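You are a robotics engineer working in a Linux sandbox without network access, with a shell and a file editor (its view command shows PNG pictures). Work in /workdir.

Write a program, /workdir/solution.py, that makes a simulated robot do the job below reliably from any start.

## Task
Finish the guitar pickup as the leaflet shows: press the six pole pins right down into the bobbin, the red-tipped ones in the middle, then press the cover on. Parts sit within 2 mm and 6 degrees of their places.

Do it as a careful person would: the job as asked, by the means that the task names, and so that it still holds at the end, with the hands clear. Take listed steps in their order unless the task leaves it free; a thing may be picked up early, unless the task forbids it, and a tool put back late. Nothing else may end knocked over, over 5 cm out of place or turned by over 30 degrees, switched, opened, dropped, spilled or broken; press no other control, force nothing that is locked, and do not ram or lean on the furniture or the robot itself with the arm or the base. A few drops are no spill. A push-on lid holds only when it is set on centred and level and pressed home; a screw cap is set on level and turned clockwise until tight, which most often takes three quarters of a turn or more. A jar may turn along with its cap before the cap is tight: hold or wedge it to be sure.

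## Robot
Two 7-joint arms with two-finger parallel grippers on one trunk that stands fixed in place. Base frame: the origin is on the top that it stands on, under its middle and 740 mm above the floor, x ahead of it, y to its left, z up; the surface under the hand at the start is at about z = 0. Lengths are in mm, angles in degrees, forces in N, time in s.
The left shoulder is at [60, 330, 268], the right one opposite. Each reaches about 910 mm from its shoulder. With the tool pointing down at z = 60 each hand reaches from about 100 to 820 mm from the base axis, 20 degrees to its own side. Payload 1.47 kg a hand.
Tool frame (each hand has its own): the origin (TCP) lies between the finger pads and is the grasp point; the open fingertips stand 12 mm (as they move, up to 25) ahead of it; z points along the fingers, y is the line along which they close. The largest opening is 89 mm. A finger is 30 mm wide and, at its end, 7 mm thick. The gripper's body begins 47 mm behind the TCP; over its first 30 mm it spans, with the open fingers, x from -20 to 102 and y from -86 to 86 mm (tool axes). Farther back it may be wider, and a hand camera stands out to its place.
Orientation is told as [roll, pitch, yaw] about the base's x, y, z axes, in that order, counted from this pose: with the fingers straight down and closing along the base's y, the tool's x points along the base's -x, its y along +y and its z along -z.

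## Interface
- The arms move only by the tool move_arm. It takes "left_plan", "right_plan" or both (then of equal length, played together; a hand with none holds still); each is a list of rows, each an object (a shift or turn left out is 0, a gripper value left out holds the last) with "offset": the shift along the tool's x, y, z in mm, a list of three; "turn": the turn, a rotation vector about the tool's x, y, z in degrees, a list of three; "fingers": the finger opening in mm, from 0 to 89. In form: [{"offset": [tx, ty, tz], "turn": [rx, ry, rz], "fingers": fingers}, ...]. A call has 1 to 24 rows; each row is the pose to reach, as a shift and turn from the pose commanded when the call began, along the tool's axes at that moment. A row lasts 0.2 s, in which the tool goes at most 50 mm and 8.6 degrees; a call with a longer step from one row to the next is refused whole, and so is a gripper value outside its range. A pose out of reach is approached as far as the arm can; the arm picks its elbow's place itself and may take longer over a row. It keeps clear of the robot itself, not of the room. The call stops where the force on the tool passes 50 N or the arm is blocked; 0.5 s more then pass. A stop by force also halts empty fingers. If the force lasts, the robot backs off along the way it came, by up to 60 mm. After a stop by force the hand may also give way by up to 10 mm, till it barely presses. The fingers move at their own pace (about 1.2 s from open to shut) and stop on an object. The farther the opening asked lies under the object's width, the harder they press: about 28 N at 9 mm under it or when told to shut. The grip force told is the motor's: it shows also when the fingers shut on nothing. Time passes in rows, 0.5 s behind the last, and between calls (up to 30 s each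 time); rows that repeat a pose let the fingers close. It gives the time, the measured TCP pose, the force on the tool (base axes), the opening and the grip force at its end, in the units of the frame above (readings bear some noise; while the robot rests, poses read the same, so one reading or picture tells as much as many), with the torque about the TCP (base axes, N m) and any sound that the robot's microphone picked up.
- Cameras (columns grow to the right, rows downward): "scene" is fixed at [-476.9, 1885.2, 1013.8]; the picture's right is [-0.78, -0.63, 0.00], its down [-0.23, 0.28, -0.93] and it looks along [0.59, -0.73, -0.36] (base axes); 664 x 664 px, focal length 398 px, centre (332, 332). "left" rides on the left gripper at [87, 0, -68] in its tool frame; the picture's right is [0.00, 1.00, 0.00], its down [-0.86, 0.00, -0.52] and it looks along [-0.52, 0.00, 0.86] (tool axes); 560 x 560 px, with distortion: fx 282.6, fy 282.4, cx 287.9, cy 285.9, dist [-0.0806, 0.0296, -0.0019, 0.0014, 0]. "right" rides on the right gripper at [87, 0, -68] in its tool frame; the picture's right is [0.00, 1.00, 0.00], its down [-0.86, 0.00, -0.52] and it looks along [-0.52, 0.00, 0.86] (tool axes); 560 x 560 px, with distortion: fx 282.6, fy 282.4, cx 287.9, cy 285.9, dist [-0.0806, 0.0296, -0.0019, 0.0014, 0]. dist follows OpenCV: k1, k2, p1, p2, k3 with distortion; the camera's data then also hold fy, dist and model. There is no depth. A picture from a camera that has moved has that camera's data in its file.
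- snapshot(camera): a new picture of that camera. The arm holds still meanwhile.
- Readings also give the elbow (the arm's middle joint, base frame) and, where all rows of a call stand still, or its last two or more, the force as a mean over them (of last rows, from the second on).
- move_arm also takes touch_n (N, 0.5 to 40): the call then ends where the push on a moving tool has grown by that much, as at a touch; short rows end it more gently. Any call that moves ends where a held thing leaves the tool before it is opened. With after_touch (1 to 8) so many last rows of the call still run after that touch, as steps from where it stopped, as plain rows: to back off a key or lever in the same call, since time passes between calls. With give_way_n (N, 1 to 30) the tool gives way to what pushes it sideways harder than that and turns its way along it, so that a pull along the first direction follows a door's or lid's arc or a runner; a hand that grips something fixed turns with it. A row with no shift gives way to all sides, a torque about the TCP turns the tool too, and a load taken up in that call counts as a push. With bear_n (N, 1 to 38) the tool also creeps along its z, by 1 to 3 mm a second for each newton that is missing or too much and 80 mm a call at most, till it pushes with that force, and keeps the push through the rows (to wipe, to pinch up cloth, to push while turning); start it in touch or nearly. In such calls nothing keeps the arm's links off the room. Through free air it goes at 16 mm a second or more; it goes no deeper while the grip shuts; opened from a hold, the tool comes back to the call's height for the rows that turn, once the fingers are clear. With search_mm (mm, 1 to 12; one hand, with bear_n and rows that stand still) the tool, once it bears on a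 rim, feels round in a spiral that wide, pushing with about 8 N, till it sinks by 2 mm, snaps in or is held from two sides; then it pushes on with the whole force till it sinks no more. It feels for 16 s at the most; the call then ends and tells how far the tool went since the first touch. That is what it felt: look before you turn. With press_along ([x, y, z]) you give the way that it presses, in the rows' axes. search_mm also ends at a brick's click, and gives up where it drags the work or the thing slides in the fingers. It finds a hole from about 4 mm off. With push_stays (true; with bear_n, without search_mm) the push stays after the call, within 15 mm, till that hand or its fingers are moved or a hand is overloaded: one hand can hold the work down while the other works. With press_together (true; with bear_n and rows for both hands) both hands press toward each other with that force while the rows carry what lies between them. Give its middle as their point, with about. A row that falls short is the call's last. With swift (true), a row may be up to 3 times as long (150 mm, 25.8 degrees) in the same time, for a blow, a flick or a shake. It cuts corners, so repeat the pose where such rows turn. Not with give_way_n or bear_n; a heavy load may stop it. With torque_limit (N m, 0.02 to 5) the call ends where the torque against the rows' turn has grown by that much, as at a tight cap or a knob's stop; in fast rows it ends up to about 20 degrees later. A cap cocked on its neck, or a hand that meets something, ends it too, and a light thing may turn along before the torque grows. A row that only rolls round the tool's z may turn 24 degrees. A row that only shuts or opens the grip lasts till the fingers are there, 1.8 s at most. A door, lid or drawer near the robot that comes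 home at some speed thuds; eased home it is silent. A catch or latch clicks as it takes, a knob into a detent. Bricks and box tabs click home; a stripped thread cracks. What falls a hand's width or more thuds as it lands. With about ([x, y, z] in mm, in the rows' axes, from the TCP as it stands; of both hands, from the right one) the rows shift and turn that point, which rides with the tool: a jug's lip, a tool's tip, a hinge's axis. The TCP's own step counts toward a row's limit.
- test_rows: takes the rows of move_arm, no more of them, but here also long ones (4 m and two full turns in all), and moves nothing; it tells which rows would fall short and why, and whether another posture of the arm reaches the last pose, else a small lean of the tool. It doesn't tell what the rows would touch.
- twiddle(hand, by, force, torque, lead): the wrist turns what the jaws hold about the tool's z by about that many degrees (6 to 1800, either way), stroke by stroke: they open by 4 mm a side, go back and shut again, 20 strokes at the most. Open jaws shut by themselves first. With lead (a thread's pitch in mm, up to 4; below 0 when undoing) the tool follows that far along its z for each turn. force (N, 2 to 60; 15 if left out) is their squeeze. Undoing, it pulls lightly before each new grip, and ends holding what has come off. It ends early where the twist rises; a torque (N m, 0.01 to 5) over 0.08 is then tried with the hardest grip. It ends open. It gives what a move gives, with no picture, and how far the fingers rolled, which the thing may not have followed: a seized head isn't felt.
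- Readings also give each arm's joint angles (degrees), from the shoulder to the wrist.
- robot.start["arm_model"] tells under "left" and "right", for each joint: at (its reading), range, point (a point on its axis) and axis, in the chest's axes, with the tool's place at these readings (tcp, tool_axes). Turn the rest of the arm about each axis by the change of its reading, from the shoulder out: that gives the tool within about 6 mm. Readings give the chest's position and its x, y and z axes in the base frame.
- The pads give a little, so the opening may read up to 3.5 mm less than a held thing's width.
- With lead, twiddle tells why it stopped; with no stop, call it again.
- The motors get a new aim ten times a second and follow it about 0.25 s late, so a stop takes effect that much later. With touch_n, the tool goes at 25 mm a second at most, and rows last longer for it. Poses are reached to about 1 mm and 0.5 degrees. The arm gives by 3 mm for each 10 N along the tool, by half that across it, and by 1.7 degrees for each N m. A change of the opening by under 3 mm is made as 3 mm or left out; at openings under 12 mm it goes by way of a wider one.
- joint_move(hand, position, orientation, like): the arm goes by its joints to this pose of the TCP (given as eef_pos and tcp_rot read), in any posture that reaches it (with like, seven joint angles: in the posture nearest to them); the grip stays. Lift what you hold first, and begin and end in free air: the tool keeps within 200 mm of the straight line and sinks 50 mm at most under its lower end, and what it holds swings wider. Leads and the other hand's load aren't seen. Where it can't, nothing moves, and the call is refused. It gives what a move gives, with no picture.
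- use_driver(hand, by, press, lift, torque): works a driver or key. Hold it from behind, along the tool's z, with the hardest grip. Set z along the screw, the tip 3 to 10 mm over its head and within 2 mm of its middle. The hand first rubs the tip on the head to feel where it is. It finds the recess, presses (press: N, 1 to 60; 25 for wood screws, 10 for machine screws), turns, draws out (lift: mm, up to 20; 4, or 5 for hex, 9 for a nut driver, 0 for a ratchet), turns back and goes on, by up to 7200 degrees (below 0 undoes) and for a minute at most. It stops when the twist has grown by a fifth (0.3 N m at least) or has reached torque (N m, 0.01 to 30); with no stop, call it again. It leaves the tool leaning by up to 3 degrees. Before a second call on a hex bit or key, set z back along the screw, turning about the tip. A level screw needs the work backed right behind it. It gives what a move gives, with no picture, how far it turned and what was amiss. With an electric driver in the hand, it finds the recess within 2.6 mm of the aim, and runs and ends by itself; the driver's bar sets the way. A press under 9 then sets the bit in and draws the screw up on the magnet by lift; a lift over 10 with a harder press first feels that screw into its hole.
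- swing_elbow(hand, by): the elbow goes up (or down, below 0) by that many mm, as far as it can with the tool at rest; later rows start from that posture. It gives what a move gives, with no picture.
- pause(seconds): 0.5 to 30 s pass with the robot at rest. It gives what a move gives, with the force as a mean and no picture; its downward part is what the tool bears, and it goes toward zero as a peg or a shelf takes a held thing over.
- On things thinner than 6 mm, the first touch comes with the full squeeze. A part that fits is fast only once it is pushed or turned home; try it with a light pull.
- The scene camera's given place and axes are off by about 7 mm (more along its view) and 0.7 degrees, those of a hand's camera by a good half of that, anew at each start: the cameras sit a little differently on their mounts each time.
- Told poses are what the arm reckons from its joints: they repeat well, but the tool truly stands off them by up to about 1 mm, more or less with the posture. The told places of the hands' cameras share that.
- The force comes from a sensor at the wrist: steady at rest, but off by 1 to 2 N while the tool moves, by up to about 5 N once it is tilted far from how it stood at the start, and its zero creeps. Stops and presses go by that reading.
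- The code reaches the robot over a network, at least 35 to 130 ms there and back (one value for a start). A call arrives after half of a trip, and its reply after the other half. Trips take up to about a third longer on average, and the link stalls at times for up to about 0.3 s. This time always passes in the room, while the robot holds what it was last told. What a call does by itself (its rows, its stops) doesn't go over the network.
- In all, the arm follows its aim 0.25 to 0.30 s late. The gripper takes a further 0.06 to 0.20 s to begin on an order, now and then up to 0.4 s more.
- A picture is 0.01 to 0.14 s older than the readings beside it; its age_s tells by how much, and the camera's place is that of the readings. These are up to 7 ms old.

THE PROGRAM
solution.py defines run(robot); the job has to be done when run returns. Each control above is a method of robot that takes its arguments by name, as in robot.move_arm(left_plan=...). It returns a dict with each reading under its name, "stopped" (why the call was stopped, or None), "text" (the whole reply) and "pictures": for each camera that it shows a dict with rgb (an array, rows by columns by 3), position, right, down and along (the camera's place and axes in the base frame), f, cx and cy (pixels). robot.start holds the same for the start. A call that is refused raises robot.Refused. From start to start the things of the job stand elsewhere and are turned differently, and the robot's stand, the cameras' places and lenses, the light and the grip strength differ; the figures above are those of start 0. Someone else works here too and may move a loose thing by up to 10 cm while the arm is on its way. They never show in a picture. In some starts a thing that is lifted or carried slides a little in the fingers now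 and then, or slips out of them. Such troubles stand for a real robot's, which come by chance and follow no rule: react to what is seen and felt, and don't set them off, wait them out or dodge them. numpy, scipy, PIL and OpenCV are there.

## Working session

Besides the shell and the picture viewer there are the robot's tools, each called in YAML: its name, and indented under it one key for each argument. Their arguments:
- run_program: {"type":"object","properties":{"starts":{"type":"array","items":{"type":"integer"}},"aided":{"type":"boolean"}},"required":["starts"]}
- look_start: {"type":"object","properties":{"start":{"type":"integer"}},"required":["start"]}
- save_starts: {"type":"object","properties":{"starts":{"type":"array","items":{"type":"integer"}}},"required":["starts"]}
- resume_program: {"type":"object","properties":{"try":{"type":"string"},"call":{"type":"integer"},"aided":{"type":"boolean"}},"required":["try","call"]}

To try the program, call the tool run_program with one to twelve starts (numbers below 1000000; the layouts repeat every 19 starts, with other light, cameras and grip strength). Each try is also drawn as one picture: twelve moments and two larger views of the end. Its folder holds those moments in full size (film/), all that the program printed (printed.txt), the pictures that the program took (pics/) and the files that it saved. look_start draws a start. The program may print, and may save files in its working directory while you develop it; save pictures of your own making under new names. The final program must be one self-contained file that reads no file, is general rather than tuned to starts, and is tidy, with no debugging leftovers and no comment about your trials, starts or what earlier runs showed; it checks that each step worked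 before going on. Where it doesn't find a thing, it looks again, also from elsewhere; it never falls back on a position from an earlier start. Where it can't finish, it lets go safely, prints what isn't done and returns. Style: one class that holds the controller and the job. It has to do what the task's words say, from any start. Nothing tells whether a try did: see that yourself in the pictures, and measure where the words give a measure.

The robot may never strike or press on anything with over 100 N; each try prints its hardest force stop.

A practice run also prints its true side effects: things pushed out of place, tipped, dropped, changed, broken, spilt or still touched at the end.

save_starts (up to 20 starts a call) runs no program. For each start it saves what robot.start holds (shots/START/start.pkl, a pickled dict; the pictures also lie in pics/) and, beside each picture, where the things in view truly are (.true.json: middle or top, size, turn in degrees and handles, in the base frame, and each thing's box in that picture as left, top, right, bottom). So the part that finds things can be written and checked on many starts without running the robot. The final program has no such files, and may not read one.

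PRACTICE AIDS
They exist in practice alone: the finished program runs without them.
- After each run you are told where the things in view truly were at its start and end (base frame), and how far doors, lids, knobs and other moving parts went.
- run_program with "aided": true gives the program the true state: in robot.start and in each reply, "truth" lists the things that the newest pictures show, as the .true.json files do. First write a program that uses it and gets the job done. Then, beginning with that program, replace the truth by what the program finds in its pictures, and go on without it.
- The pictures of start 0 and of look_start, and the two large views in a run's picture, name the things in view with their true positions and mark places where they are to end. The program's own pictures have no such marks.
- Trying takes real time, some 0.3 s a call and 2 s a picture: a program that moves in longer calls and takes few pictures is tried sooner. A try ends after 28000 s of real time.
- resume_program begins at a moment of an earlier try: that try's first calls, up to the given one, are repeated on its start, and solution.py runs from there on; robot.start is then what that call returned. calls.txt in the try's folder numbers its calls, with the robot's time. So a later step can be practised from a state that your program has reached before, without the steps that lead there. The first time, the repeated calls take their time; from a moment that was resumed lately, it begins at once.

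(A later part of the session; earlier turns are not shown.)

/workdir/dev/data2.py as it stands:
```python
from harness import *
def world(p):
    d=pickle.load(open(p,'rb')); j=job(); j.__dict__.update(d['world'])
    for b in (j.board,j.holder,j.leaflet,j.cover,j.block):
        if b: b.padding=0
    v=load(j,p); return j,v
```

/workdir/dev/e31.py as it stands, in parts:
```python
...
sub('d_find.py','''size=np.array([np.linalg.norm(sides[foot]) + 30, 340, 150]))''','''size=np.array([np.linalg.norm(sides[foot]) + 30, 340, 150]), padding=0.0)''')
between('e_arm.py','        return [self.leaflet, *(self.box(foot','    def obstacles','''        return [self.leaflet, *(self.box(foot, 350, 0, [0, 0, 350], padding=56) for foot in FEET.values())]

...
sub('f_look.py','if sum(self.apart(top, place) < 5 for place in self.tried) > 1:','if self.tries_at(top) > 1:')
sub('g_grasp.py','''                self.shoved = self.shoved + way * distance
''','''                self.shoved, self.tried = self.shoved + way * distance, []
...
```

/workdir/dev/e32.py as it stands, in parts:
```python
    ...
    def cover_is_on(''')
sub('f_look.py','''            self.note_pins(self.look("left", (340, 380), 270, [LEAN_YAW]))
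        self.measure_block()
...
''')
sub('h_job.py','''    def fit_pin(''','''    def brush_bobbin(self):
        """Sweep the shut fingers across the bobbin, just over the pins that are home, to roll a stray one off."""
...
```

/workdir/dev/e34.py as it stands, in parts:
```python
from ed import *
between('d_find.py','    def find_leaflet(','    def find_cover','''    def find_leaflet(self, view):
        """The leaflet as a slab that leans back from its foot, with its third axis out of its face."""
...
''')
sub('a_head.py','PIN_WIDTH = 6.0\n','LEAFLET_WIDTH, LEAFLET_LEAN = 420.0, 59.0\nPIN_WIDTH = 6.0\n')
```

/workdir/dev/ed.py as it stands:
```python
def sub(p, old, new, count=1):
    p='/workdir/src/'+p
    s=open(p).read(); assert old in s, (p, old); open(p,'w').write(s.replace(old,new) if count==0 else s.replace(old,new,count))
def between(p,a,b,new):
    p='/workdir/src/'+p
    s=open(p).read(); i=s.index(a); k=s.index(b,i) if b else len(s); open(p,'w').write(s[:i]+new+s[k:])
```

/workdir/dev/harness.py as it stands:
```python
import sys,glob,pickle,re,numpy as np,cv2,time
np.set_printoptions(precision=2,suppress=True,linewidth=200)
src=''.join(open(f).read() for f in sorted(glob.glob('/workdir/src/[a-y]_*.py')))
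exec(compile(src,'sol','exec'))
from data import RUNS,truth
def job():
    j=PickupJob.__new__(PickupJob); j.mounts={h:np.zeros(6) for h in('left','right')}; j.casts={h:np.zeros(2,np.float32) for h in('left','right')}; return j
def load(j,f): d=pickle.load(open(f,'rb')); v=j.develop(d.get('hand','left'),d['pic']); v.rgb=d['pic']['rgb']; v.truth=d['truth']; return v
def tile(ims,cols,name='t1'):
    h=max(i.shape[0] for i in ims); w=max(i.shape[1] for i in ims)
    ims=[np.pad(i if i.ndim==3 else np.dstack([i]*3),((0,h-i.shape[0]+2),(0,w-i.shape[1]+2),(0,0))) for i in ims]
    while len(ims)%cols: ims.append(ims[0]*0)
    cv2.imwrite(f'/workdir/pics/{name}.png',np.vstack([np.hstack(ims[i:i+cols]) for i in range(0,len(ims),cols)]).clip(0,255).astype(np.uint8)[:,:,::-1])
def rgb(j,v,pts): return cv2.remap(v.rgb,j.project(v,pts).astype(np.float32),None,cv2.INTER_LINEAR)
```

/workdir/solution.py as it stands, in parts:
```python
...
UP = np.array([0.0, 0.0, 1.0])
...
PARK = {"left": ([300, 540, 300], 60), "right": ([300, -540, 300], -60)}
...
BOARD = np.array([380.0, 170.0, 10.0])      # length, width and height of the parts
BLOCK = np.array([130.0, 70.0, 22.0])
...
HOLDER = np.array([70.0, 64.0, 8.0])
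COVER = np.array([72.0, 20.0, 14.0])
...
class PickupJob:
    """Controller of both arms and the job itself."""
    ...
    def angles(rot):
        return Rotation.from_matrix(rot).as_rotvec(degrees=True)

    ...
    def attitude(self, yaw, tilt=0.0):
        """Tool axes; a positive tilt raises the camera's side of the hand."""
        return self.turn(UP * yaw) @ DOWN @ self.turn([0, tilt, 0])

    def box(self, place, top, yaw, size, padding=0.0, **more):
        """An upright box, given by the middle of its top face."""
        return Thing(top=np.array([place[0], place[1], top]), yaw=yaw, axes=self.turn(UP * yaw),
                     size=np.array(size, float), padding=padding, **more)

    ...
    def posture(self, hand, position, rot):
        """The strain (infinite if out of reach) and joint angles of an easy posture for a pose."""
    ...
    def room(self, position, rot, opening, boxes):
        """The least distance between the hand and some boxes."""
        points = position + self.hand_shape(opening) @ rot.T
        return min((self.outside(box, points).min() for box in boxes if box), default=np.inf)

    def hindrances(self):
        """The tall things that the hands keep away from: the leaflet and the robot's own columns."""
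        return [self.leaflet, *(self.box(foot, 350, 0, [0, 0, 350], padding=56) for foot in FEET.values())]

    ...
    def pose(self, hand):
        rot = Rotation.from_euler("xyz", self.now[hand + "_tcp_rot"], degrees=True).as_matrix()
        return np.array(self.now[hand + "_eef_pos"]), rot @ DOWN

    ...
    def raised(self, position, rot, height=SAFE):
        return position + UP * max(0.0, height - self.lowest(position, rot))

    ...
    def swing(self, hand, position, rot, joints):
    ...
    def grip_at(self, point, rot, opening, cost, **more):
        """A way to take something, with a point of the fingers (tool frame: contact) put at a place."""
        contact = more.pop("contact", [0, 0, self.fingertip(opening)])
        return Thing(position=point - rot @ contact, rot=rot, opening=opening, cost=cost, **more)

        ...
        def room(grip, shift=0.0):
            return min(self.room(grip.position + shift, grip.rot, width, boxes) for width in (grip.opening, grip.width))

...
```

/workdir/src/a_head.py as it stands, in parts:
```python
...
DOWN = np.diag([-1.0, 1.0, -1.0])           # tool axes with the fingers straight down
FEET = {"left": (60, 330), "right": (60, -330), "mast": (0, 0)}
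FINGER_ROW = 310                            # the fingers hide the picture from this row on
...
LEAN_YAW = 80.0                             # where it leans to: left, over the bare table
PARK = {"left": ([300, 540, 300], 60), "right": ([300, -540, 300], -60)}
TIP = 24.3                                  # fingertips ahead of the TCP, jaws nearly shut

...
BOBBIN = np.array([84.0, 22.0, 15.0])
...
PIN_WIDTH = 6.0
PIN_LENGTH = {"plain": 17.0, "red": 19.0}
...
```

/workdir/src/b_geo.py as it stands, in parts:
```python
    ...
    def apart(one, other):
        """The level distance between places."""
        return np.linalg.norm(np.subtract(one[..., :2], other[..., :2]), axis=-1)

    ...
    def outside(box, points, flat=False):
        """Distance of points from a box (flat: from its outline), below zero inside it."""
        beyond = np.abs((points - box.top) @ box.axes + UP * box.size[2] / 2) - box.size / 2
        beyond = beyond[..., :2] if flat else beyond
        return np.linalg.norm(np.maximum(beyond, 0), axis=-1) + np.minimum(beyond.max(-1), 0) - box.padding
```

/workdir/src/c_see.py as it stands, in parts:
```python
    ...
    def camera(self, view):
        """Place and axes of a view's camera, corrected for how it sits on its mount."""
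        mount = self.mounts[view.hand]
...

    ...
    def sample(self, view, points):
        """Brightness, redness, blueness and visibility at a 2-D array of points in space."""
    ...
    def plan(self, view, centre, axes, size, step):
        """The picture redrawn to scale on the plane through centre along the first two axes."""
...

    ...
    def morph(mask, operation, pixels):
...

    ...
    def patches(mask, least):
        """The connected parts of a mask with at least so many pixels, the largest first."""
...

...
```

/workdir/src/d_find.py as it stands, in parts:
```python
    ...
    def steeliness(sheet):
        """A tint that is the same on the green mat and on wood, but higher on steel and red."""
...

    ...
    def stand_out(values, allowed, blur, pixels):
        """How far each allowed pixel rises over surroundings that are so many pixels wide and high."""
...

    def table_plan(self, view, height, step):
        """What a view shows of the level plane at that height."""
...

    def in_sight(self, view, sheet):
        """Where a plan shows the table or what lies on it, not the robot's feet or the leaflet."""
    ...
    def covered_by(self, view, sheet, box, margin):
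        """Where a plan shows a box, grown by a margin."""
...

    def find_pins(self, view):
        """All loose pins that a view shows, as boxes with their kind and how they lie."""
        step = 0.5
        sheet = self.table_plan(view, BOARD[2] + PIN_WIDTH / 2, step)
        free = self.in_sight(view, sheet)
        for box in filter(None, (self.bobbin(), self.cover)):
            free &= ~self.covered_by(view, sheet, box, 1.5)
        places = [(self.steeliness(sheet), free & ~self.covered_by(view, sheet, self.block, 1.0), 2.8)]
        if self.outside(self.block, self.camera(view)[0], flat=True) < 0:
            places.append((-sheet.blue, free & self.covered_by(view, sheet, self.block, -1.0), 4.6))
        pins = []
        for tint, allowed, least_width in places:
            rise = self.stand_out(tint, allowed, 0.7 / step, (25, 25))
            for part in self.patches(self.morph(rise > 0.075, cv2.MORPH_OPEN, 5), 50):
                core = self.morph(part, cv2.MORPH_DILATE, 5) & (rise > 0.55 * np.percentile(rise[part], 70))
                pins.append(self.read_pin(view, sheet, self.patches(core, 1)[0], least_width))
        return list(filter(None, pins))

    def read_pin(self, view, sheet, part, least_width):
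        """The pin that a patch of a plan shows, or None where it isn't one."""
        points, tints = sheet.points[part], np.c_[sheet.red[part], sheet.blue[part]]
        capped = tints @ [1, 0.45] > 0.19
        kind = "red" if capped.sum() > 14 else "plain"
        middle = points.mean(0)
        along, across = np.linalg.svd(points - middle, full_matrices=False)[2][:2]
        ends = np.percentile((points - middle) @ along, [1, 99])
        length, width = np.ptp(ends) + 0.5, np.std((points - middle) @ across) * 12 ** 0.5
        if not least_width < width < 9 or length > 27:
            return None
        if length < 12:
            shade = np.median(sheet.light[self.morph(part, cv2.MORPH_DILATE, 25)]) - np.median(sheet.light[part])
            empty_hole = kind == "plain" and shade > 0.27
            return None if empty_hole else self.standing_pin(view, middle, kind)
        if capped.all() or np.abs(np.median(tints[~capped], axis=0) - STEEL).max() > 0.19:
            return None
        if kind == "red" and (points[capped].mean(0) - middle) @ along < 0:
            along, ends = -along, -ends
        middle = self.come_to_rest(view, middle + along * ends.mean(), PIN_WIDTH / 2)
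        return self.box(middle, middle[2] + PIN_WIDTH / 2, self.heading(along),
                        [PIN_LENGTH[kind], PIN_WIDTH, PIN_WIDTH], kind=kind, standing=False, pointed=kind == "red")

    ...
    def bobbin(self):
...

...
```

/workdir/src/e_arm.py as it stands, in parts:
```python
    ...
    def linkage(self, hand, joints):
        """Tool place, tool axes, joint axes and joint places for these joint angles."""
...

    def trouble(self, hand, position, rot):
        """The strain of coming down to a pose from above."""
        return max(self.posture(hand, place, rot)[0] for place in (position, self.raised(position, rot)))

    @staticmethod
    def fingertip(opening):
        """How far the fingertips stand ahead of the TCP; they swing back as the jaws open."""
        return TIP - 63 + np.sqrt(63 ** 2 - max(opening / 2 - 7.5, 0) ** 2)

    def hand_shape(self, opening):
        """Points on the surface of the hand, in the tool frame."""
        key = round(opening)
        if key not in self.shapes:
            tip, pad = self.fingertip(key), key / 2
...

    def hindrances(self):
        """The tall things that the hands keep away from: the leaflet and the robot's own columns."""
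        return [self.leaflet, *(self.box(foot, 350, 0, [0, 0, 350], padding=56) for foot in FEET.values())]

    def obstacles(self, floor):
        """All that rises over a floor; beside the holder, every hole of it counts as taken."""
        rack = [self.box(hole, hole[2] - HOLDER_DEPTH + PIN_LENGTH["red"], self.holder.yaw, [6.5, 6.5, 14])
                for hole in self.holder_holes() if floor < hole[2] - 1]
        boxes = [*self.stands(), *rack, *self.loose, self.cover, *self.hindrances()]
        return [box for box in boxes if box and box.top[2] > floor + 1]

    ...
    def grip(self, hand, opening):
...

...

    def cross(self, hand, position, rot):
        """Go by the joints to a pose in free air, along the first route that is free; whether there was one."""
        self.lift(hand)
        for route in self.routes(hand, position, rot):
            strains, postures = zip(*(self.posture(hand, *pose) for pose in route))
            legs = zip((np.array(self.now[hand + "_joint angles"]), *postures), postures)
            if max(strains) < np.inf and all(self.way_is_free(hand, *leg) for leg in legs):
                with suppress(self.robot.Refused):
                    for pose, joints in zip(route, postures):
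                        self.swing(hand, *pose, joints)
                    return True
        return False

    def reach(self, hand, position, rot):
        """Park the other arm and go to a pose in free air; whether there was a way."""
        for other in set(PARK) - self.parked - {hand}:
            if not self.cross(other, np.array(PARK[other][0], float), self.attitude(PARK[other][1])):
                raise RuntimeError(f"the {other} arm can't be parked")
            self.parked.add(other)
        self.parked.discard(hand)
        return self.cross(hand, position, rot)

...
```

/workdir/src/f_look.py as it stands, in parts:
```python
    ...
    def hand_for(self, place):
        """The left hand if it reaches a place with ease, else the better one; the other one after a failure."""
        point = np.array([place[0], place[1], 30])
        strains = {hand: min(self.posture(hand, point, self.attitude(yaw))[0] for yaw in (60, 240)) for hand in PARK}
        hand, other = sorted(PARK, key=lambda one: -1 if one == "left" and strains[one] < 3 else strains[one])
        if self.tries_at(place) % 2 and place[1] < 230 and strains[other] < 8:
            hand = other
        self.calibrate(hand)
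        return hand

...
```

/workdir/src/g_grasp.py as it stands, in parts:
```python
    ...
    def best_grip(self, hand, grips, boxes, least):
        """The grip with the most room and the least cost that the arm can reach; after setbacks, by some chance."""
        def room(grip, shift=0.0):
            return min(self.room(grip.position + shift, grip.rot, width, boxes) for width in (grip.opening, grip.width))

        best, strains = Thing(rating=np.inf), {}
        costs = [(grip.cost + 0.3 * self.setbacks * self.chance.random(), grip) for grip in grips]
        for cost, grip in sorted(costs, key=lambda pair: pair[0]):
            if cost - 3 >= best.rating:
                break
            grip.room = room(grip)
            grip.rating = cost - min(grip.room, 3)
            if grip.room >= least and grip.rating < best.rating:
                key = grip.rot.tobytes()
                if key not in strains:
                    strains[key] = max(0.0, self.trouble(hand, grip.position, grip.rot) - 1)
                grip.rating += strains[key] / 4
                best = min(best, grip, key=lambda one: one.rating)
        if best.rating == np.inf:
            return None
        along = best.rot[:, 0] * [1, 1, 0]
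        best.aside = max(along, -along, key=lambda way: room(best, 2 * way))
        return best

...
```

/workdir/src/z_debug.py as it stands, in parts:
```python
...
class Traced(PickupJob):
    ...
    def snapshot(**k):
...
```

```bash
cd /workdir; cat src/[a-y]_*.py > solution.py; cat >> solution.py <<'E'

def run(robot):
    j = PickupJob(robot)
    np.set_printoptions(precision=1, suppress=True)
    j.board=j.box([202,-49],10,91,BOARD); j.holder=j.box([190,81],18,91,HOLDER); j.block=j.box([207,-19],32,13,BLOCK)
    j.parked={"right"}
    cover=j.box([173,-226],24,-56,COVER,lie="upright")
    print(robot.start["text"])
    for flip in (0,180):
      for slide in (-24,0,24):
        rot=j.attitude(cover.yaw+flip)
        g=j.grip_at(cover.top+slide*rot[:,0]-UP*9,rot,36,0,width=20)
        for nm,pos in (("high",j.raised(g.position,rot)),("low",g.position)):
            st,q=j.posture("left",pos,rot)
            here,axes=j.pose("left")
            r=robot.test_rows(left_plan=[{"offset":((pos-here)@axes).tolist(),"turn":j.angles(axes.T@rot).tolist()}])
            print(flip,slide,nm,pos,"strain %.1f"%st,q,"room %.0f"%j.room(pos,rot,36,j.hindrances()),{k:v for k,v in r.items() if k not in robot.start or k=="text"} if isinstance(r,dict) else r)
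    for flip in (0,180):
        rot=j.attitude(cover.yaw+flip)
        g=j.grip_at(cover.top-UP*9,rot,36,0,width=20); pos=j.raised(g.position,rot)
        try:
            j.swing("left",pos,rot,j.posture("left",pos,rot)[1]); print("ok",flip,j.now["left_joint angles"])
        except Exception as e: print("refused",flip,e)
E
```

```text
(no output)
```

resume_program:
  try: "030_start200"
  call: 334

```text
start 200: the program crashed; ended at 587 s after 0 calls; force stops 0; side effects: none; picture: runs/032_start200/film.png
truly, at the start (base frame, mm): clamped pickup bobbin middle [207.0, -19.0, 29.0], turned -167.0 degrees; plain pole pin middle [174.0, 105.0, 22.0], turned -89.0 degrees; plain pole pin middle [174.0, 57.0, 22.0], turned -89.0 degrees; red-tipped pole pin middle [174.0, 81.0, 23.0], turned -89.0 degrees; red-tipped pole pin middle [206.0, 57.0, 23.0], turned -89.0 degrees; plain pole pin middle [243.0, 98.0, 13.0], turned 73.0 degrees; plain pole pin middle [206.0, 81.0, 22.0], turned -89.0 degrees; cream pickup cover middle [173.0, -226.0, 17.0], turned -56.0 degrees; pickup leaflet middle [481.0, -57.0, 133.0], turned -81.0 degrees; pickup board middle [202.0, -49.0, 9.0], turned -89.0 degrees
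truly, at the end (base frame, mm): clamped pickup bobbin middle [207.0, -19.0, 29.0], turned -167.0 degrees; red-tipped pole pin middle [202.0, -20.0, 42.0], turned -167.0 degrees; plain pole pin middle [233.0, -13.0, 41.0], turned -159.0 degrees; plain pole pin middle [223.0, -15.0, 41.0], turned -144.0 degrees; cream pickup cover middle [173.0, -226.0, 17.0], turned -56.0 degrees; pickup board middle [202.0, -49.0, 9.0], turned -89.0 degrees; pickup leaflet middle [481.0, -57.0, 133.0], turned -81.0 degrees
Traceback (most recent call last):
  File "solution.py", line 1290, in run
    j = PickupJob(robot)
  File "solution.py", line 50, in __init__
    self.first_views = {hand: (self.develop(hand, robot.start["pictures"][hand]), *self.pose(hand))
                                                  ~~~~~~~~~~~~~~~~~~~~~~~^^^^^^
KeyError: 'left'
```

```bash
cd /workdir; python3 - <<'E'
s=open('solution.py').read()
s=s.replace('''    j = PickupJob(robot)
    np.set''','''    robot.start["pictures"]={h:robot.snapshot(camera=h)["pictures"][h] for h in PARK}
    j = PickupJob(robot)
    np.set''')
open('solution.py','w').write(s)
E
```

```text
(no output)
```

resume_program:
  try: "030_start200"
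  call: 334

```text
start 200: the program ran to its end; ended at 588 s after 16 calls; force stops 0; side effects: none; picture: runs/033_start200/film.png
truly, at the start (base frame, mm): clamped pickup bobbin middle [207.0, -19.0, 29.0], turned -167.0 degrees; plain pole pin middle [174.0, 105.0, 22.0], turned -89.0 degrees; plain pole pin middle [174.0, 57.0, 22.0], turned -89.0 degrees; red-tipped pole pin middle [174.0, 81.0, 23.0], turned -89.0 degrees; red-tipped pole pin middle [206.0, 57.0, 23.0], turned -89.0 degrees; plain pole pin middle [243.0, 98.0, 13.0], turned 73.0 degrees; plain pole pin middle [206.0, 81.0, 22.0], turned -89.0 degrees; cream pickup cover middle [173.0, -226.0, 17.0], turned -56.0 degrees; pickup leaflet middle [481.0, -57.0, 133.0], turned -81.0 degrees; pickup board middle [202.0, -49.0, 9.0], turned -89.0 degrees
truly, at the end (base frame, mm): clamped pickup bobbin middle [207.0, -19.0, 29.0], turned -167.0 degrees; cream pickup cover middle [173.0, -226.0, 17.0], turned -56.0 degrees; pickup board middle [202.0, -49.0, 9.0], turned -89.0 degrees; pickup leaflet middle [481.0, -57.0, 133.0], turned -81.0 degrees
hand would fall short: row 1 (row 1: the arm would meet the other arm; short by 13.0 mm and 12.0 degrees; no clear posture reaches the last pose from here; it does with the tool turned by [-12.0, -8.0, 0.0] degrees about the base axes)', 'left hand would fall short': 'row 1 (row 1: the arm would meet the other arm; short by 13.0 mm and 12.0 degrees; no clear posture reaches the last pose from here; it does with the tool turned by [-12.0, -8.0, 0.0] degrees about the base axes)'}
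180 0 high [ 173.  -226.   134.3] strain 0.0 [ 78.5  23.9   0.  101.3   0.   54.9  22.5] room 10 {'text': 'left hand would fall short: row 1 (row 1: the arm would meet the other arm; short by 12.0 mm and 22.0 degrees; no clear posture reaches the last pose from here; it does with the tool turned by [-15.0, 3.0, 0.0] degrees about the base axes)', 'left hand would fall short': 'row 1 (row 1: the arm would meet the other arm; short by 12.0 mm and 22.0 degrees; no clear posture reaches the last pose from here; it does with the tool turned by [-15.0, 3.0, 0.0] degrees about the base axes)'}
180 0 low [ 173.  -226.    38.4] strain 0.0 [ 78.5  32.9   0.  104.7   0.   42.4  22.5] room 10 {'text': 'left hand would fall short: row 1 (row 1: the arm would meet the other arm; short by 8.0 mm and 8.0 degrees; no clear posture reaches the last pose from here; it does with the tool turned by [-15.0, 3.0, 0.0] degrees about the base axes)', 'left hand would fall short': 'row 1 (row 1: the arm would meet the other arm; short by 8.0 mm and 8.0 degrees; no clear posture reaches the last pose from here; it does with the tool turned by [-15.0, 3.0, 0.0] degrees about the base axes)'}
180 24 high [ 186.4 -245.9  134.3] strain 0.0 [77.6 28.   0.  94.9  0.  57.1 21.6] room 10 {'text': 'left hand would fall short: row 1 (row 1: the arm would meet the other arm; short by 4.0 mm and 8.0 degrees; no clear posture reaches the last pose from here; it does with the tool turned by [-15.0, 3.0, 0.0] degrees about the base axes)', 'left hand would fall short': 'row 1 (row 1: the arm would meet the other arm; short by 4.0 mm and 8.0 degrees; no clear posture reaches the last pose from here; it does with the tool turned by [-15.0, 3.0, 0.0] degrees about the base axes)'}
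180 24 low [ 186.4 -245.9   38.4] strain 0.0 [77.6 36.5  0.  98.5  0.  45.  21.6] room 10 {'text': 'every row is in reach', 'every row is in reach': ''}
refused 0 it found no way there; nothing moved
refused 180 it found no way there; nothing moved
```

```bash
cd /workdir; sed "s/, 'left hand would.*//" runs/033_start200/printed.txt | cut -c1-420; python3 - <<'E'
import pickle,numpy as np
s=pickle.load(open('shots/200/start.pkl','rb'))
for h in ('left','right'):
    m=s['arm_model'][h]; print(h); 
    for k in m: print(' ',k,np.round(m[k],2).tolist())
E
```

```text
t: 586.5
left_eef_pos: [243.7, -225.1, 136.2]
left_tcp_rot: [0.0, 8.0, 0.1]
left_contact_force: [0.3, 0.6, 0.2]
left_wrist_torque: [-0.07, 0.03, 0.03]
left_opening: 0.0
left_gripper_force: 22.6
left_joint angles: [66.2, 29.1, 3.6, 92.6, 6.6, 61.3, -113.9]
left_elbow: [133.1, 157.0, 499.0]
right_eef_pos: [299.9, -539.8, 300.2]
right_tcp_rot: [-0.2, 0.2, -60.0]
right_contact_force: [0.0, -0.1, 0.0]
right_wrist_torque: [0.02, 0.0, 0.0]
right_opening: 88.8
right_gripper_force: 0.1
right_joint angles: [-21.5, -32.7, -15.2, 133.6, -8.3, 78.5, -152.6]
right_elbow: [-52.2, -300.1, 542.1]
left joints allow a turn about the tool's z of: [90.0, -310.0]
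chest position: [0.1, -0.1, 268.2]
chest axes: [[1.0, 0.0, 0.0], [0.0, 1.0, 0.0], [0.0, 0.0, 1.0]]
head pan, tilt: [-21.2, 68.9]
0 -24 high [ 186.4 -245.9  134.3] strain 0.1 [  66.7   28.6   13.1   94.9   -7.4   57.4 -153.7] room 10 {'text': 'left hand would fall short: row 1 (row 1: the arm would meet the other arm; short by 5.0 mm and 4.0 degrees; no clear posture reaches the last pose from here; it does with the tool turned by [-8.0, 12.0, 0.0] degrees about the base axes)'
0 -24 low [ 186.4 -245.9   38.4] strain 0.0 [  69.5   36.9    9.4   98.4   -7.9   45.3 -153.3] room 10 {'text': 'every row is in reach', 'every row is in reach': ''}
0 0 high [ 173.  -226.   134.3] strain 0.0 [  68.4   24.3   11.6  101.2   -5.8   55.1 -153.6] room 10 {'text': 'left hand would fall short: row 1 (row 1: the arm would meet the other arm; short by 14.0 mm and 11.0 degrees; no clear posture reaches the last pose from here; it does with the tool turned by [-8.0, 12.0, 0.0] degrees about the base axes)'
0 0 low [ 173.  -226.    38.4] strain 0.0 [  71.4   33.1    7.9  104.7   -6.3   42.6 -153.3] room 10 {'text': 'left hand would fall short: row 1 (row 1: the arm would meet the other arm; short by 7.0 mm and 3.0 degrees; no clear posture reaches the last pose from here; it does with the tool turned by [-8.0, 12.0, 0.0] degrees about the base axes)'
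0 24 high [ 159.6 -206.1  134.3] strain 0.0 [  70.5   20.2    9.9  107.1   -4.2   53.  -153.6] room 15 {'text': 'left hand would fall short: row 1 (row 1: the arm would meet the other arm; short by 23.0 mm and 15.0 degrees; no clear posture reaches the last pose from here; it does with the tool turned by [-8.0, 12.0, 0.0] degrees about the base axes)'
0 24 low [ 159.6 -206.1   38.4] strain 0.0 [  73.6   29.6    6.3  110.5   -4.8   40.1 -153.2] room 15 {'text': 'left hand would fall short: row 1 (row 1: the arm would meet the other arm; short by 15.0 mm and 6.0 degrees; no clear posture reaches the last pose from here; it does with the tool turned by [-8.0, 12.0, 0.0] degrees about the base axes)'
180 -24 high [ 159.6 -206.1  134.3] strain 0.0 [ 79.5  19.9   0.  107.2   0.   52.9  23.5] room 10 {'text': 'left hand would fall short: row 1 (row 1: the arm would meet the other arm; short by 73.0 mm and 105.0 degrees; no clear posture reaches the last pose from here; it does with the tool turned by [-15.0, 3.0, 0.0] degrees about the base axes)'
180 -24 low [ 159.6 -206.1   38.4] strain 0.0 [ 79.5  29.4   0.  110.6   0.   40.   23.5] room 10 {'text': 'left hand would fall short: row 1 (row 1: the arm would meet the other arm; short by 13.0 mm and 12.0 degrees; no clear posture reaches the last pose from here; it does with the tool turned by [-12.0, -8.0, 0.0] degrees about the base axes)'
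180 0 high [ 173.  -226.   134.3] strain 0.0 [ 78.5  23.9   0.  101.3   0.   54.9  22.5] room 10 {'text': 'left hand would fall short: row 1 (row 1: the arm would meet the other arm; short by 12.0 mm and 22.0 degrees; no clear posture reaches the last pose from here; it does with the tool turned by [-15.0, 3.0, 0.0] degrees about the base axes)'
180 0 low [ 173.  -226.    38.4] strain 0.0 [ 78.5  32.9   0.  104.7   0.   42.4  22.5] room 10 {'text': 'left hand would fall short: row 1 (row 1: the arm would meet the other arm; short by 8.0 mm and 8.0 degrees; no clear posture reaches the last pose from here; it does with the tool turned by [-15.0, 3.0, 0.0] degrees about the base axes)'
180 24 high [ 186.4 -245.9  134.3] strain 0.0 [77.6 28.   0.  94.9  0.  57.1 21.6] room 10 {'text': 'left hand would fall short: row 1 (row 1: the arm would meet the other arm; short by 4.0 mm and 8.0 degrees; no clear posture reaches the last pose from here; it does with the tool turned by [-15.0, 3.0, 0.0] degrees about the base axes)'
180 24 low [ 186.4 -245.9   38.4] strain 0.0 [77.6 36.5  0.  98.5  0.  45.  21.6] room 10 {'text': 'every row is in reach', 'every row is in reach': ''}
refused 0 it found no way there; nothing moved
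refused 180 it found no way there; nothing moved
left
  at [32.89, -32.82, -16.39, 126.57, -8.86, 85.24, -160.27]
  range [[-175.0, 175.0], [-116.0, 118.0], [-175.0, 175.0], [-3.0, 181.0], [-175.0, 175.0], [-95.0, 178.0], [-175.0, 175.0]]
  point [[60.0, 330.0, 0.0], [60.0, 330.0, 0.0], [-73.3, 416.2, 246.3], [-29.7, 405.7, 273.6], [301.5, 299.4, 321.4], [301.5, 299.4, 321.4], [373.0, 273.8, 224.4]]
  axis [[0.0, 0.0, -1.0], [0.54, 0.84, 0.0], [0.46, -0.29, -0.84], [0.32, 0.93, -0.15], [-0.94, 0.34, 0.08], [0.34, 0.94, 0.0], [0.0, -0.0, 1.0]]Traceback (most recent call last):
  File "<stdin>", line 5, in <module>
    return _wrapfunc(a, 'round', decimals=decimals, out=out)
    return _wrapit(obj, method, *args, **kwds)
    result = getattr(arr, method)(*args, **kwds)
numpy._core._exceptions._UFuncOutputCastingError: Cannot cast ufunc 'multiply' output from dtype('float64') to dtype('bool') with casting rule 'same_kind'
```

View /workdir/runs/033_start200/film.png

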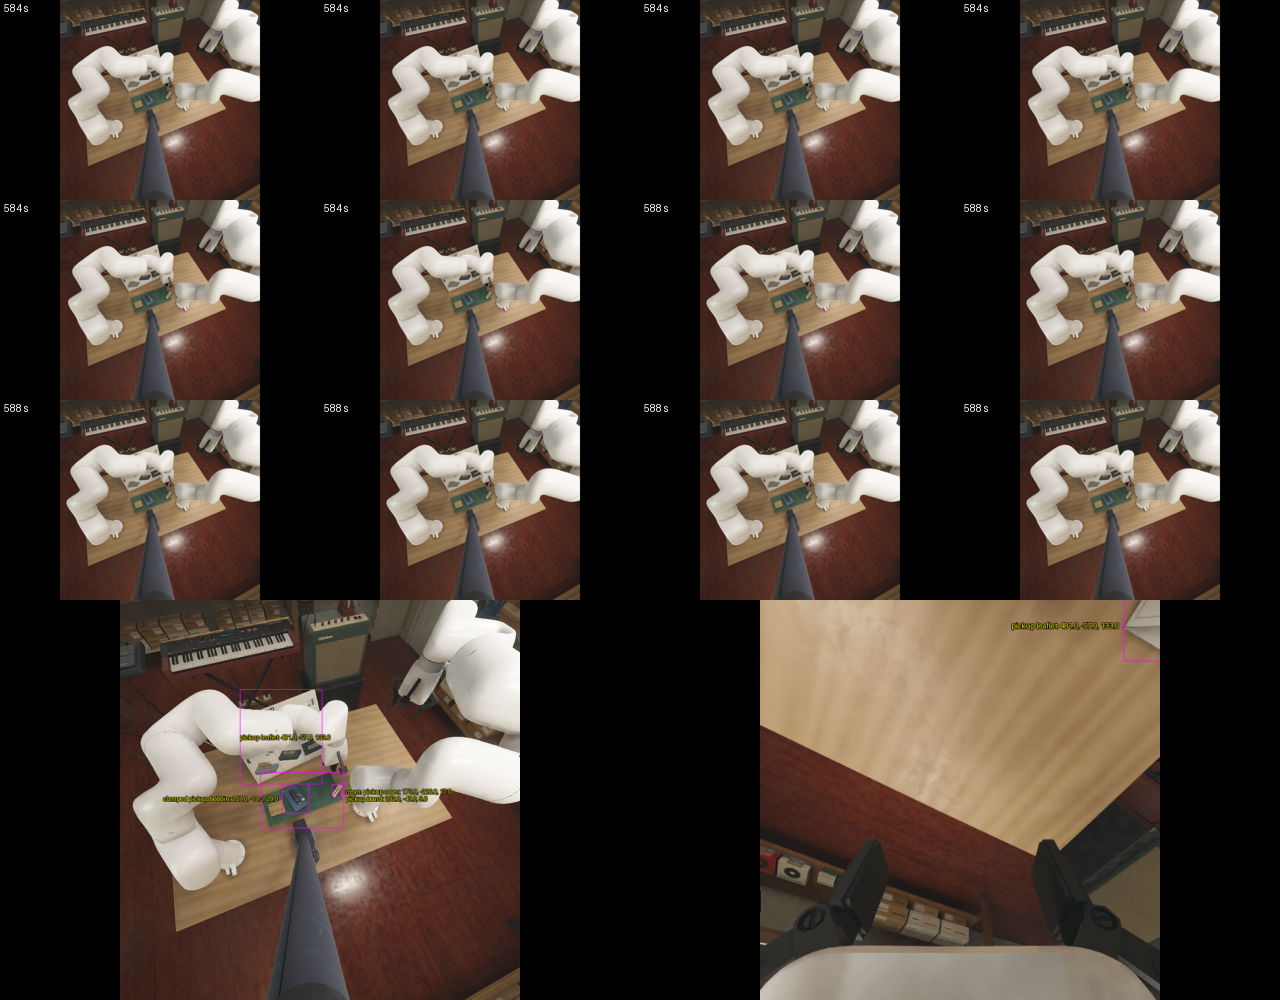

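```bash
cd /workdir; cat src/[a-y]_*.py > solution.py; cat >> solution.py <<'E'

def run(robot):
    import re
    robot.start["pictures"]={h:robot.snapshot(camera=h)["pictures"][h] for h in PARK}
    j = PickupJob(robot)
    np.set_printoptions(precision=0, suppress=True)
    j.parked={"right"}
    j.swing("left",np.array([280,-150,200.]),j.attitude(0),j.posture("left",np.array([280,-150,200.]),j.attitude(0))[1])
    cover=j.box([173,-226],24,-56,COVER,lie="upright")
    for q1,place in ((-21,(300,-540)),(-90,(300,-540)),(-135,(300,-540)),(20,(300,-540)),(45,(300,-540)),(90,(300,-540)),(135,(300,-540)),(-90,(60,-700)),(-135,(60,-700))):
        pos=np.array([*place,300.]); rot=j.attitude(-60)
        q=j.posture("right",pos,rot)[1].copy(); q[2]+=q[0]-q1; q[0]=q1; q[1]=-5
        try: j.swing("right",pos,rot,q)
        except Exception as e: print(q1,"refused",e); continue
        out=[]
        for flip in (0,180):
          for slide in (-24,0,24):
            rot=j.attitude(cover.yaw+flip)
            g=j.grip_at(cover.top+slide*rot[:,0]*(1 if flip else -1)-UP*9,rot,36,0,width=20)
            for pos in (j.raised(g.position,rot),g.position):
                here,axes=j.pose("left")
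                r=robot.test_rows(left_plan=[{"offset":((pos-here)@axes).tolist(),"turn":j.angles(axes.T@rot).tolist()}])["text"]
                m=re.search(r"short by (\d+).*? and (\d+)",r)
                out.append("ok" if "every row" in r else ("%s/%s%s"%(m[1],m[2],"" if "no clear" in r else "*")))
        print(q1,np.array(j.now["right_joint angles"]),*out)
E
```

```text
(no output)
```

resume_program:
  try: "030_start200"
  call: 334

```text
start 200: the program ran to its end; ended at 621 s after 120 calls; force stops 0; side effects: none; picture: runs/034_start200/film.png
truly, at the start (base frame, mm): clamped pickup bobbin middle [207.0, -19.0, 29.0], turned -167.0 degrees; plain pole pin middle [174.0, 105.0, 22.0], turned -89.0 degrees; plain pole pin middle [174.0, 57.0, 22.0], turned -89.0 degrees; red-tipped pole pin middle [174.0, 81.0, 23.0], turned -89.0 degrees; red-tipped pole pin middle [206.0, 57.0, 23.0], turned -89.0 degrees; plain pole pin middle [243.0, 98.0, 13.0], turned 73.0 degrees; plain pole pin middle [206.0, 81.0, 22.0], turned -89.0 degrees; cream pickup cover middle [173.0, -226.0, 17.0], turned -56.0 degrees; pickup leaflet middle [481.0, -57.0, 133.0], turned -81.0 degrees; pickup board middle [202.0, -49.0, 9.0], turned -89.0 degrees
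truly, at the end (base frame, mm): clamped pickup bobbin middle [207.0, -19.0, 29.0], turned -167.0 degrees; cream pickup cover middle [173.0, -226.0, 17.0], turned -56.0 degrees; pickup board middle [202.0, -49.0, 9.0], turned -89.0 degrees; pickup leaflet middle [481.0, -57.0, 133.0], turned -81.0 degrees
-21 [ -16.  -34.  -19.  134.  -11.   79. -150.] 17/7 6/2 12/5 ok ok ok 16/13 5/3 9/8 ok ok ok
-90 [ -61.  -33.   16.  134.    8.   78. -170.] 33/13 42/11 42/16 48/13 43/16 46/12 104/88 43/26 105/90 47/28 108/91 47/28
-135 [-165.   45.  140.  132.  -27.   86. -133.] ok ok ok ok ok ok ok ok ok ok ok ok
20 [  -7.  -36.  -26.  133.  -15.   80. -146.] 7/3 ok ok ok ok ok ok ok ok ok ok ok
45 [  16.  -46.  -40.  132.  -28.   86. -132.] ok ok ok ok ok ok ok ok ok ok ok ok
90 [  42.  -67.  -48.  130.  -44.  103. -114.] ok ok ok ok ok ok ok ok ok ok ok ok
135 [ 125.   32. -169.  134.    6.   78. -167.] ok ok ok ok ok ok ok ok ok ok ok ok
-90 [-90. -21.  -0. 126.  -0.  75. 150.] 24/9 ok 31/12 25/7 33/13 36/10 57/47 ok 68/58 29/17 76/64 34/20
-135 [-135.  -27.   36.  125.   16.   78.  135.] 12/5 ok 18/7 ok 15/6 ok 13/11 ok 17/14 ok 15/12 ok
```

```bash
cd /workdir; python3 - <<'E'
import sys; sys.path.insert(0,'dev')
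from ed import *
sub('a_head.py','''PARK = {"left": ([300, 540, 300], 60), "right": ([300, -540, 300], -60)}
''','''PARK = np.array([24.0, -51, -43, 132, -32, 90, -127])    # joints of an idle arm: out of the other's way
''')
sub('a_head.py','''FEET = {''','''HANDS = ("left", "right")
FEET = {''')
for f in ('a_head.py','f_look.py','h_job.py'):
    sub(f,' in PARK',' in HANDS',0)
sub('f_look.py','sorted(PARK,','sorted(HANDS,')
sub('e_arm.py','''        for other in set(PARK) - self.parked - {hand}:
            if not self.cross(other, np.array(PARK[other][0], float), self.attitude(PARK[other][1])):
''','''        for other in set(HANDS) - self.parked - {hand}:
            if not self.cross(other, *self.linkage(other, PARK)[:2], PARK):
''')
sub('e_arm.py','''    def cross(self, hand, position, rot):''','''    def cross(self, hand, position, rot, like=None):''')
sub('e_arm.py','''            legs = zip(''','''            postures = postures if like is None else (*postures[:-1], like)
            legs = zip(''')
between('e_arm.py','    def trouble','    @staticmethod','''    def trouble(self, hand, position, rot):
        """The strain of coming down to a pose from above; close to its own body, the robot is asked."""
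        places = (position, self.raised(position, rot))
        strain = max(self.posture(hand, place, rot)[0] for place in places)
        if strain < np.inf and self.room(position, rot, 30, self.columns()) < 55:
            here, axes = self.pose(hand)
            for place in places:
                row = {"offset": ((place - here) @ axes).tolist(), "turn": self.angles(axes.T @ rot).tolist()}
                if "no clear posture" in self.robot.test_rows(**{hand + "_plan": [row]})["text"]:
                    return np.inf
        return strain

''')
between('e_arm.py','    def hindrances','    def obstacles','''    def columns(self):
        return [self.box(foot, 350, 0, [0, 0, 350], padding=56) for foot in FEET.values()]

    def hindrances(self):
        """The tall things that the hands keep away from."""
        return [self.leaflet, *self.columns()]

''')
sub('g_grasp.py','key = grip.rot.tobytes()','key = (grip.rot.tobytes(), *grip.position // 15)')
E
grep -n PARK src/*.py; cd dev; python3 - <<'E'
from harness import *
class R: pass
r=R(); r.start=pickle.load(open('/workdir/shots/200/start.pkl','rb')); j=PickupJob(r)
for h in HANDS:
    p,rot,ax,pts=j.linkage(h,PARK); print(p,Rotation.from_matrix(rot@DOWN).as_euler('xyz',degrees=True),pts[3],j.posture(h,p,rot))
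E
```

```text
src/a_head.py:23:PARK = np.array([24.0, -51, -43, 132, -32, 90, -127])    # joints of an idle arm: out of the other's way
src/e_arm.py:214:            if not self.cross(other, *self.linkage(other, PARK)[:2], PARK):
[300.12 533.22 301.92] [-0.05 -0.04 59.45] [-111.25  445.43  482.5 ] (np.float64(0.05027352879793185), array([ -23.46,  -33.44,  -12.92,  134.25,   -7.18,   78.54, -153.41]))
[ 300.16 -533.52  302.  ] [  0.07  -0.04 -59.46] [-111.28 -445.66  482.48] (np.float64(0.05039165697109699), array([ -23.44,  -33.43,  -12.93,  134.24,   -7.18,   78.55, -153.41]))
```

```bash
cd /workdir/dev; cat > c28.py <<'E'
from data2 import *
from multiprocessing import Pool
def one(p):
    try: j,v=world(p)
    except Exception as e: return None
    if not j.holder or not v.truth or not j.mounts[v.hand].any() or j.held: return None
    eye=j.camera(v)[0]
    if not 150<eye[2]<310 or j.outside(j.block,eye,flat=True)>20: return None
    tb=[t for t in v.truth if t['name'].startswith('clamp')]
    if not tb or j.apart(np.array(tb[0]['centre']),j.block.top)>3: return None
    tc=[t for t in v.truth if t['name'].startswith('cream') and j.outside(j.block,np.array(t['centre']),flat=True)<10]
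    on=[t for t in v.truth if 'pin' in t['name'] and 30<t['centre'][2]<60 and (t['tilt']>12 or j.outside(j.bobbin(),np.array(t['centre']),flat=True)>0)]
    return p,on,bool(tc)
if __name__=='__main__':
    fs=sorted(glob.glob('/workdir/runs/02[0-9]_*/p*.pkl'))
    R=[r for r in Pool(2).map(one,fs,16) if r]
    pickle.dump(R,open('blocktop.pkl','wb'))
    print(len(fs),len(R),sum(bool(r[1]) for r in R))
    seen={}
    for p,on,c in R:
        for t in on: seen.setdefault((p.split('/')[-2],*(np.array(t['centre'])//6).astype(int)),[]).append((p,t))
    for k,l in seen.items(): print(k[0],len(l),l[0][0][-8:],l[0][1]['name'][:5],l[0][1]['centre'],l[0][1]['tilt'])
E
time python3 c28.py
```

```text
2664 472 126
024_start59 7 p032.pkl plain [235.0, -1.0, 35.0] 91
027_start105 4 p038.pkl plain [195.0, -18.0, 50.0] 90
027_start105 2 p047.pkl plain [178.0, -22.0, 50.0] 66
027_start105 3 p062.pkl plain [181.0, -3.0, 35.0] 90
027_start105 3 p062.pkl plain [143.0, -18.0, 35.0] 89
027_start105 5 p074.pkl plain [183.0, -14.0, 35.0] 90
027_start105 13 p074.pkl plain [146.0, -36.0, 35.0] 89
027_start99 3 p048.pkl plain [247.0, 2.0, 51.0] 51
027_start99 3 p059.pkl plain [252.0, 1.0, 50.0] 90
027_start99 2 p077.pkl plain [245.0, 4.0, 50.0] 90
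027_start99 46 p089.pkl plain [243.0, 28.0, 35.0] 90
029_start105 1 p020.pkl red-t [218.0, -14.0, 50.0] 89
029_start105 3 p046.pkl plain [227.0, -13.0, 50.0] 90
029_start105 4 p051.pkl plain [227.0, -10.0, 50.0] 91
029_start105 24 p093.pkl plain [194.0, -51.0, 35.0] 90
029_start123 4 p042.pkl plain [254.0, -73.0, 35.0] 90
029_start126 1 p022.pkl red-t [248.0, -123.0, 50.0] 89
029_start127 8 p059.pkl plain [256.0, -207.0, 36.0] 99
real	0m44.650s
user	0m25.199s
sys	0m56.813s
```

```bash
cd /workdir/dev; cat > c29.py <<'E'
from data2 import *
R=pickle.load(open('blocktop.pkl','rb'))
sel=['024_start59/p032','027_start105/p062','027_start105/p074','027_start99/p089','029_start105/p093','029_start123/p042','029_start127/p059','027_start99/p048']
ims=[]
for s in sel:
    j,v=world('/workdir/runs/'+s+'.pkl')
    sh=j.plan(v,j.block.top+UP*3,j.block.axes,(150,90),0.5)
    im=np.ascontiguousarray(rgb(j,v,sh.points)); cv2.putText(im,s,(2,12),0,0.4,(255,255,0),1)
    ims+= [im, ((sh.red-sh.blue)*200+160).clip(0,255)]
tile(ims,4)
E
python3 c29.py
```

```text
(no output)
```

View /workdir/pics/t1.png

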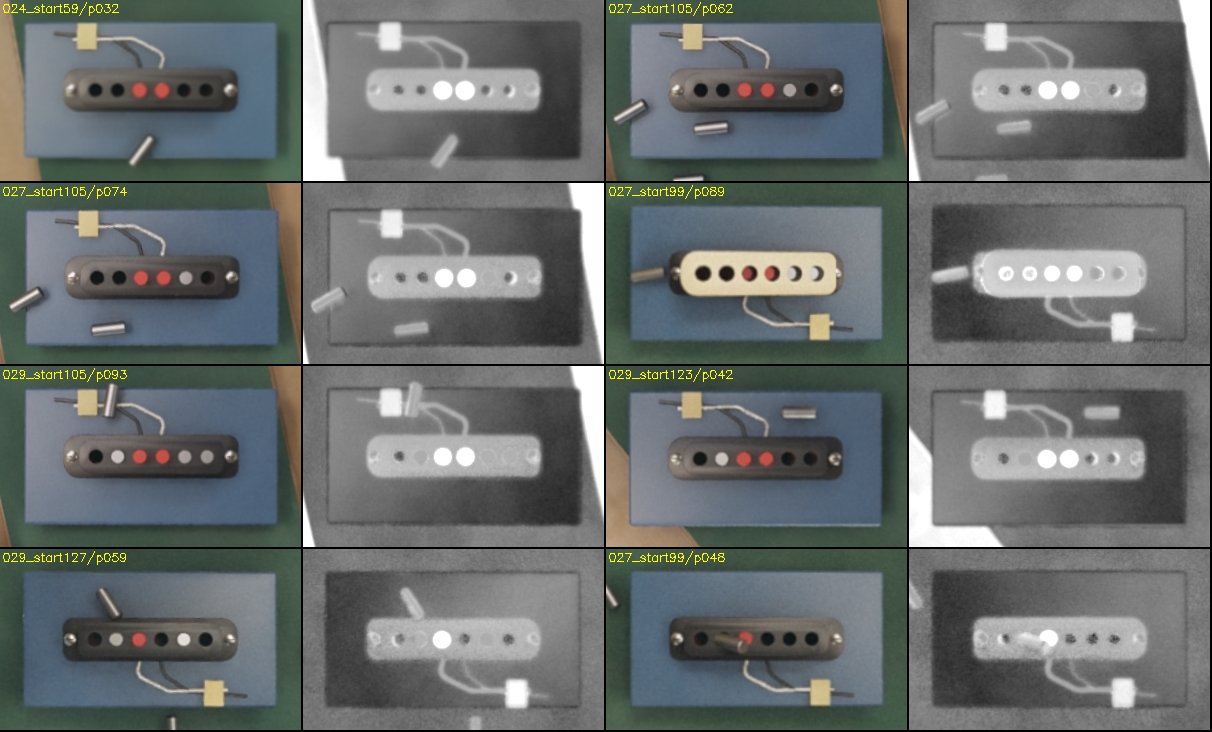

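```bash
cd /workdir; python3 - <<'E'
import sys; sys.path.insert(0,'dev')
from ed import *
between('d_find.py','    def find_pins','    def read_pin','''    def clear_of_parts(self, view, sheet):
        """Where a plan shows neither the bobbin nor the cover, nor anything off the table."""
        flange = self.box(self.block.top, self.block.top[2] + 3, self.block.yaw, [*BOBBIN[:2], 3])
        coil = self.box(self.block.top, self.block.top[2] + PIN_LENGTH["red"], self.block.yaw, [66, 15, 19])
        parts = [self.covered_by(view, sheet, box, 1.2) for box in (flange, coil, self.cover) if box]
        return self.in_sight(view, sheet) & ~np.any(parts, axis=0)

    def find_pins(self, view):
        """All loose pins that a view shows, as boxes with their kind and how they lie."""
        step = 0.5
        sheet = self.table_plan(view, BOARD[2] + PIN_WIDTH / 2, step)
        free = self.clear_of_parts(view, sheet) & ~self.covered_by(view, sheet, self.block, 1.0)
        rise = self.stand_out(self.steeliness(sheet), free, 0.7 / step, (25, 25))
        pins = []
        for part in self.patches(self.morph(rise > 0.075, cv2.MORPH_OPEN, 5), 50):
            core = self.morph(part, cv2.MORPH_DILATE, 5) & (rise > 0.55 * np.percentile(rise[part], 70))
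            pins.append(self.read_pin(view, sheet, self.patches(core, 1)[0]))
        pins = list(filter(None, pins))
        for pin in filter(None, self.pins_at_block(view)):
            pins = [pin, *(other for other in pins if self.apart(pin.top, other.top) > 6)]
        return pins

    def bars(self, sheet, values, size, rim, least):
        """The places where values from 0 to 1 fill a bar of that size better than its rim, the best first."""
        step = sheet.points[0, 1, 0] - sheet.points[0, 0, 0]
        half = round((size[0] / 2 + 2 * rim) / step)
        grid = np.dstack([*np.meshgrid(*[np.arange(-half, half + 1) * step] * 2), np.zeros([2 * half + 1] * 2)])
        yaws, scores = range(0, 180, 4), []
        for yaw in yaws:
            beyond = self.outside(self.box([0, 0], 0, yaw, size), grid, flat=True)
            inner, outer = np.clip(0.5 - beyond / step, 0, 1), (beyond > 0) & (beyond < rim)
            scores.append(cv2.filter2D(values.astype(np.float32), -1, inner / inner.sum() - 0.5 * outer / outer.sum()))
        best, turns = np.max(scores, 0), np.argmax(scores, 0)
        while best.max() > least:
            spot = np.unravel_index(best.argmax(), best.shape)
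            bar = self.box(sheet.points[spot], sheet.points[spot][2], yaws[turns[spot]], size, score=best[spot])
            yield bar
            best[self.outside(bar, sheet.points, flat=True) < 0.4 * size[1]] = 0

    def pins_at_block(self, view):
        """Pins that lie on the block or in its shade: grey bars, thicker than the leads."""
        if self.outside(self.block, self.camera(view)[0], flat=True) < 60:
            sheet = self.plan(view, self.block.top - UP * 8, np.eye(3), (190, 190), 0.5)
            grey = np.where(sheet.red + 0.45 * sheet.blue > 0.25, 0, -np.abs(sheet.red - sheet.blue - 0.1))
            rise = self.stand_out(grey, self.clear_of_parts(view, sheet), 1.0, (25, 25))
            for bar in self.bars(sheet, np.clip(rise / 0.2, 0, 1), [17.5, 6, 6], 2.5, 0.5):
                pin = self.read_pin(view, sheet, self.outside(bar, sheet.points, flat=True) < 0)
                if pin: pin.score = bar.score
                yield pin

''')
sub('d_find.py','def read_pin(self, view, sheet, part, least_width):','def read_pin(self, view, sheet, part):')
sub('d_find.py','if not least_width < width','if not 2.8 < width')
E
cd dev; cat > c30.py <<'E'
from data2 import *
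from multiprocessing import Pool
def one(p):
    try: j,v=world(p)
    except Exception as e: return None
    if not j.holder or not v.truth or not j.mounts[v.hand].any(): return None
    eye=j.camera(v)[0]
    if not 150<eye[2]<310 or j.outside(j.block,eye,flat=True)>60 or j.held: return None
    tb=[t for t in v.truth if t['name'].startswith('clamp')]
    if not tb or j.apart(np.array(tb[0]['centre']),j.block.top)>3: return None
    tc=[t for t in v.truth if t['name'].startswith('cream')]
    if tc and (not j.cover or j.apart(np.array(tc[0]['centre']),j.cover.top)>8): return None
    pins=[x for x in j.pins_at_block(v) if x]
    T=[t for t in v.truth if 'pin' in t['name']]
    miss=[];fp=[];err=[]
    for t in T:
        c=np.array(t['centre'])
        if t['tilt']<60 or j.apart(c,eye)>120 or not j.sample(v,c[None,None]+[[[0,0,0],[10,10,0],[-10,-10,0],[10,-10,0],[-10,10,0]]]).seen.all(): continue
        if j.outside(j.block,c,flat=True)>25 or c[2]>45 or np.abs(c-j.block.top).max()>80: continue
        d=[j.apart(x.top,c) for x in pins]
        if min(d,default=99)>6: miss.append((c,0))
        else: x=pins[np.argmin(d)]; err.append((min(d),(x.yaw-t['yaw'])%180-90,c[2],x.score,x.kind[:3]==t['name'][:3]))
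    for x in pins:
        if min((j.apart(x.top,np.array(t['centre'])) for t in T if t['tilt']>30),default=99)>6: fp.append((x.top,x.score))
    return p,miss,fp,err
if __name__=='__main__':
    import os
    fs=pickle.load(open('c30.pkl','rb')) if os.path.exists('c30.pkl') else sorted(glob.glob('/workdir/runs/02[4-9]_*/p*.pkl'))
    R=[r for r in Pool(2).map(one,fs[::int(sys.argv[1])],8) if r]
    if not os.path.exists('c30.pkl'): pickle.dump([r[0] for r in R],open('c30.pkl','wb'))
    pickle.dump(R,open('R.pkl','wb'))
    E=np.array(sum((r[3] for r in R),[]))
    print(len(R),'found',len(E),'missed',sum(len(r[1]) for r in R),'false',sum(len(r[2]) for r in R))
    for z in (E[E[:,2]<20],E[E[:,2]>20]): print(len(z),'dist',np.percentile(z[:,0],[50,90,100]),'ang',np.percentile(np.abs(z[:,1]),[50,90,100]),'score',np.percentile(z[:,3],[0,5,20,50]),'kind',z[:,4].mean())
    print('false scores',np.sort([f[1] for r in R for f in r[2]])[::-1][:30])
    for name,k in (('t1',1),('t2',2)):
        ims=[];seen=set()
        for r in R:
            for c,s in r[k]:
                key=(r[0].split('/')[-2],*(c[:2]//8))
                if sum(s_[:3]==key for s_ in seen)>0: continue
                seen.add((*key,r[0])); j,v=world(r[0])
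                im=np.ascontiguousarray(rgb(j,v,j.plan(v,c,np.eye(3),(44,44),0.33).points)); cv2.putText(im,r[0][15:-4].replace('_start',' ')+' %.2f'%s,(2,12),0,0.35,(255,255,0),1); ims.append((s,im))
        if ims: tile([i for s,i in sorted(ims,key=lambda a:-a[0])][:27],9,name)
E
export OMP_NUM_THREADS=1 OPENBLAS_NUM_THREADS=1; time timeout 570 python3 c30.py 1
```

```text
real	9m30.030s
user	0m1.043s
sys	0m0.295s
```

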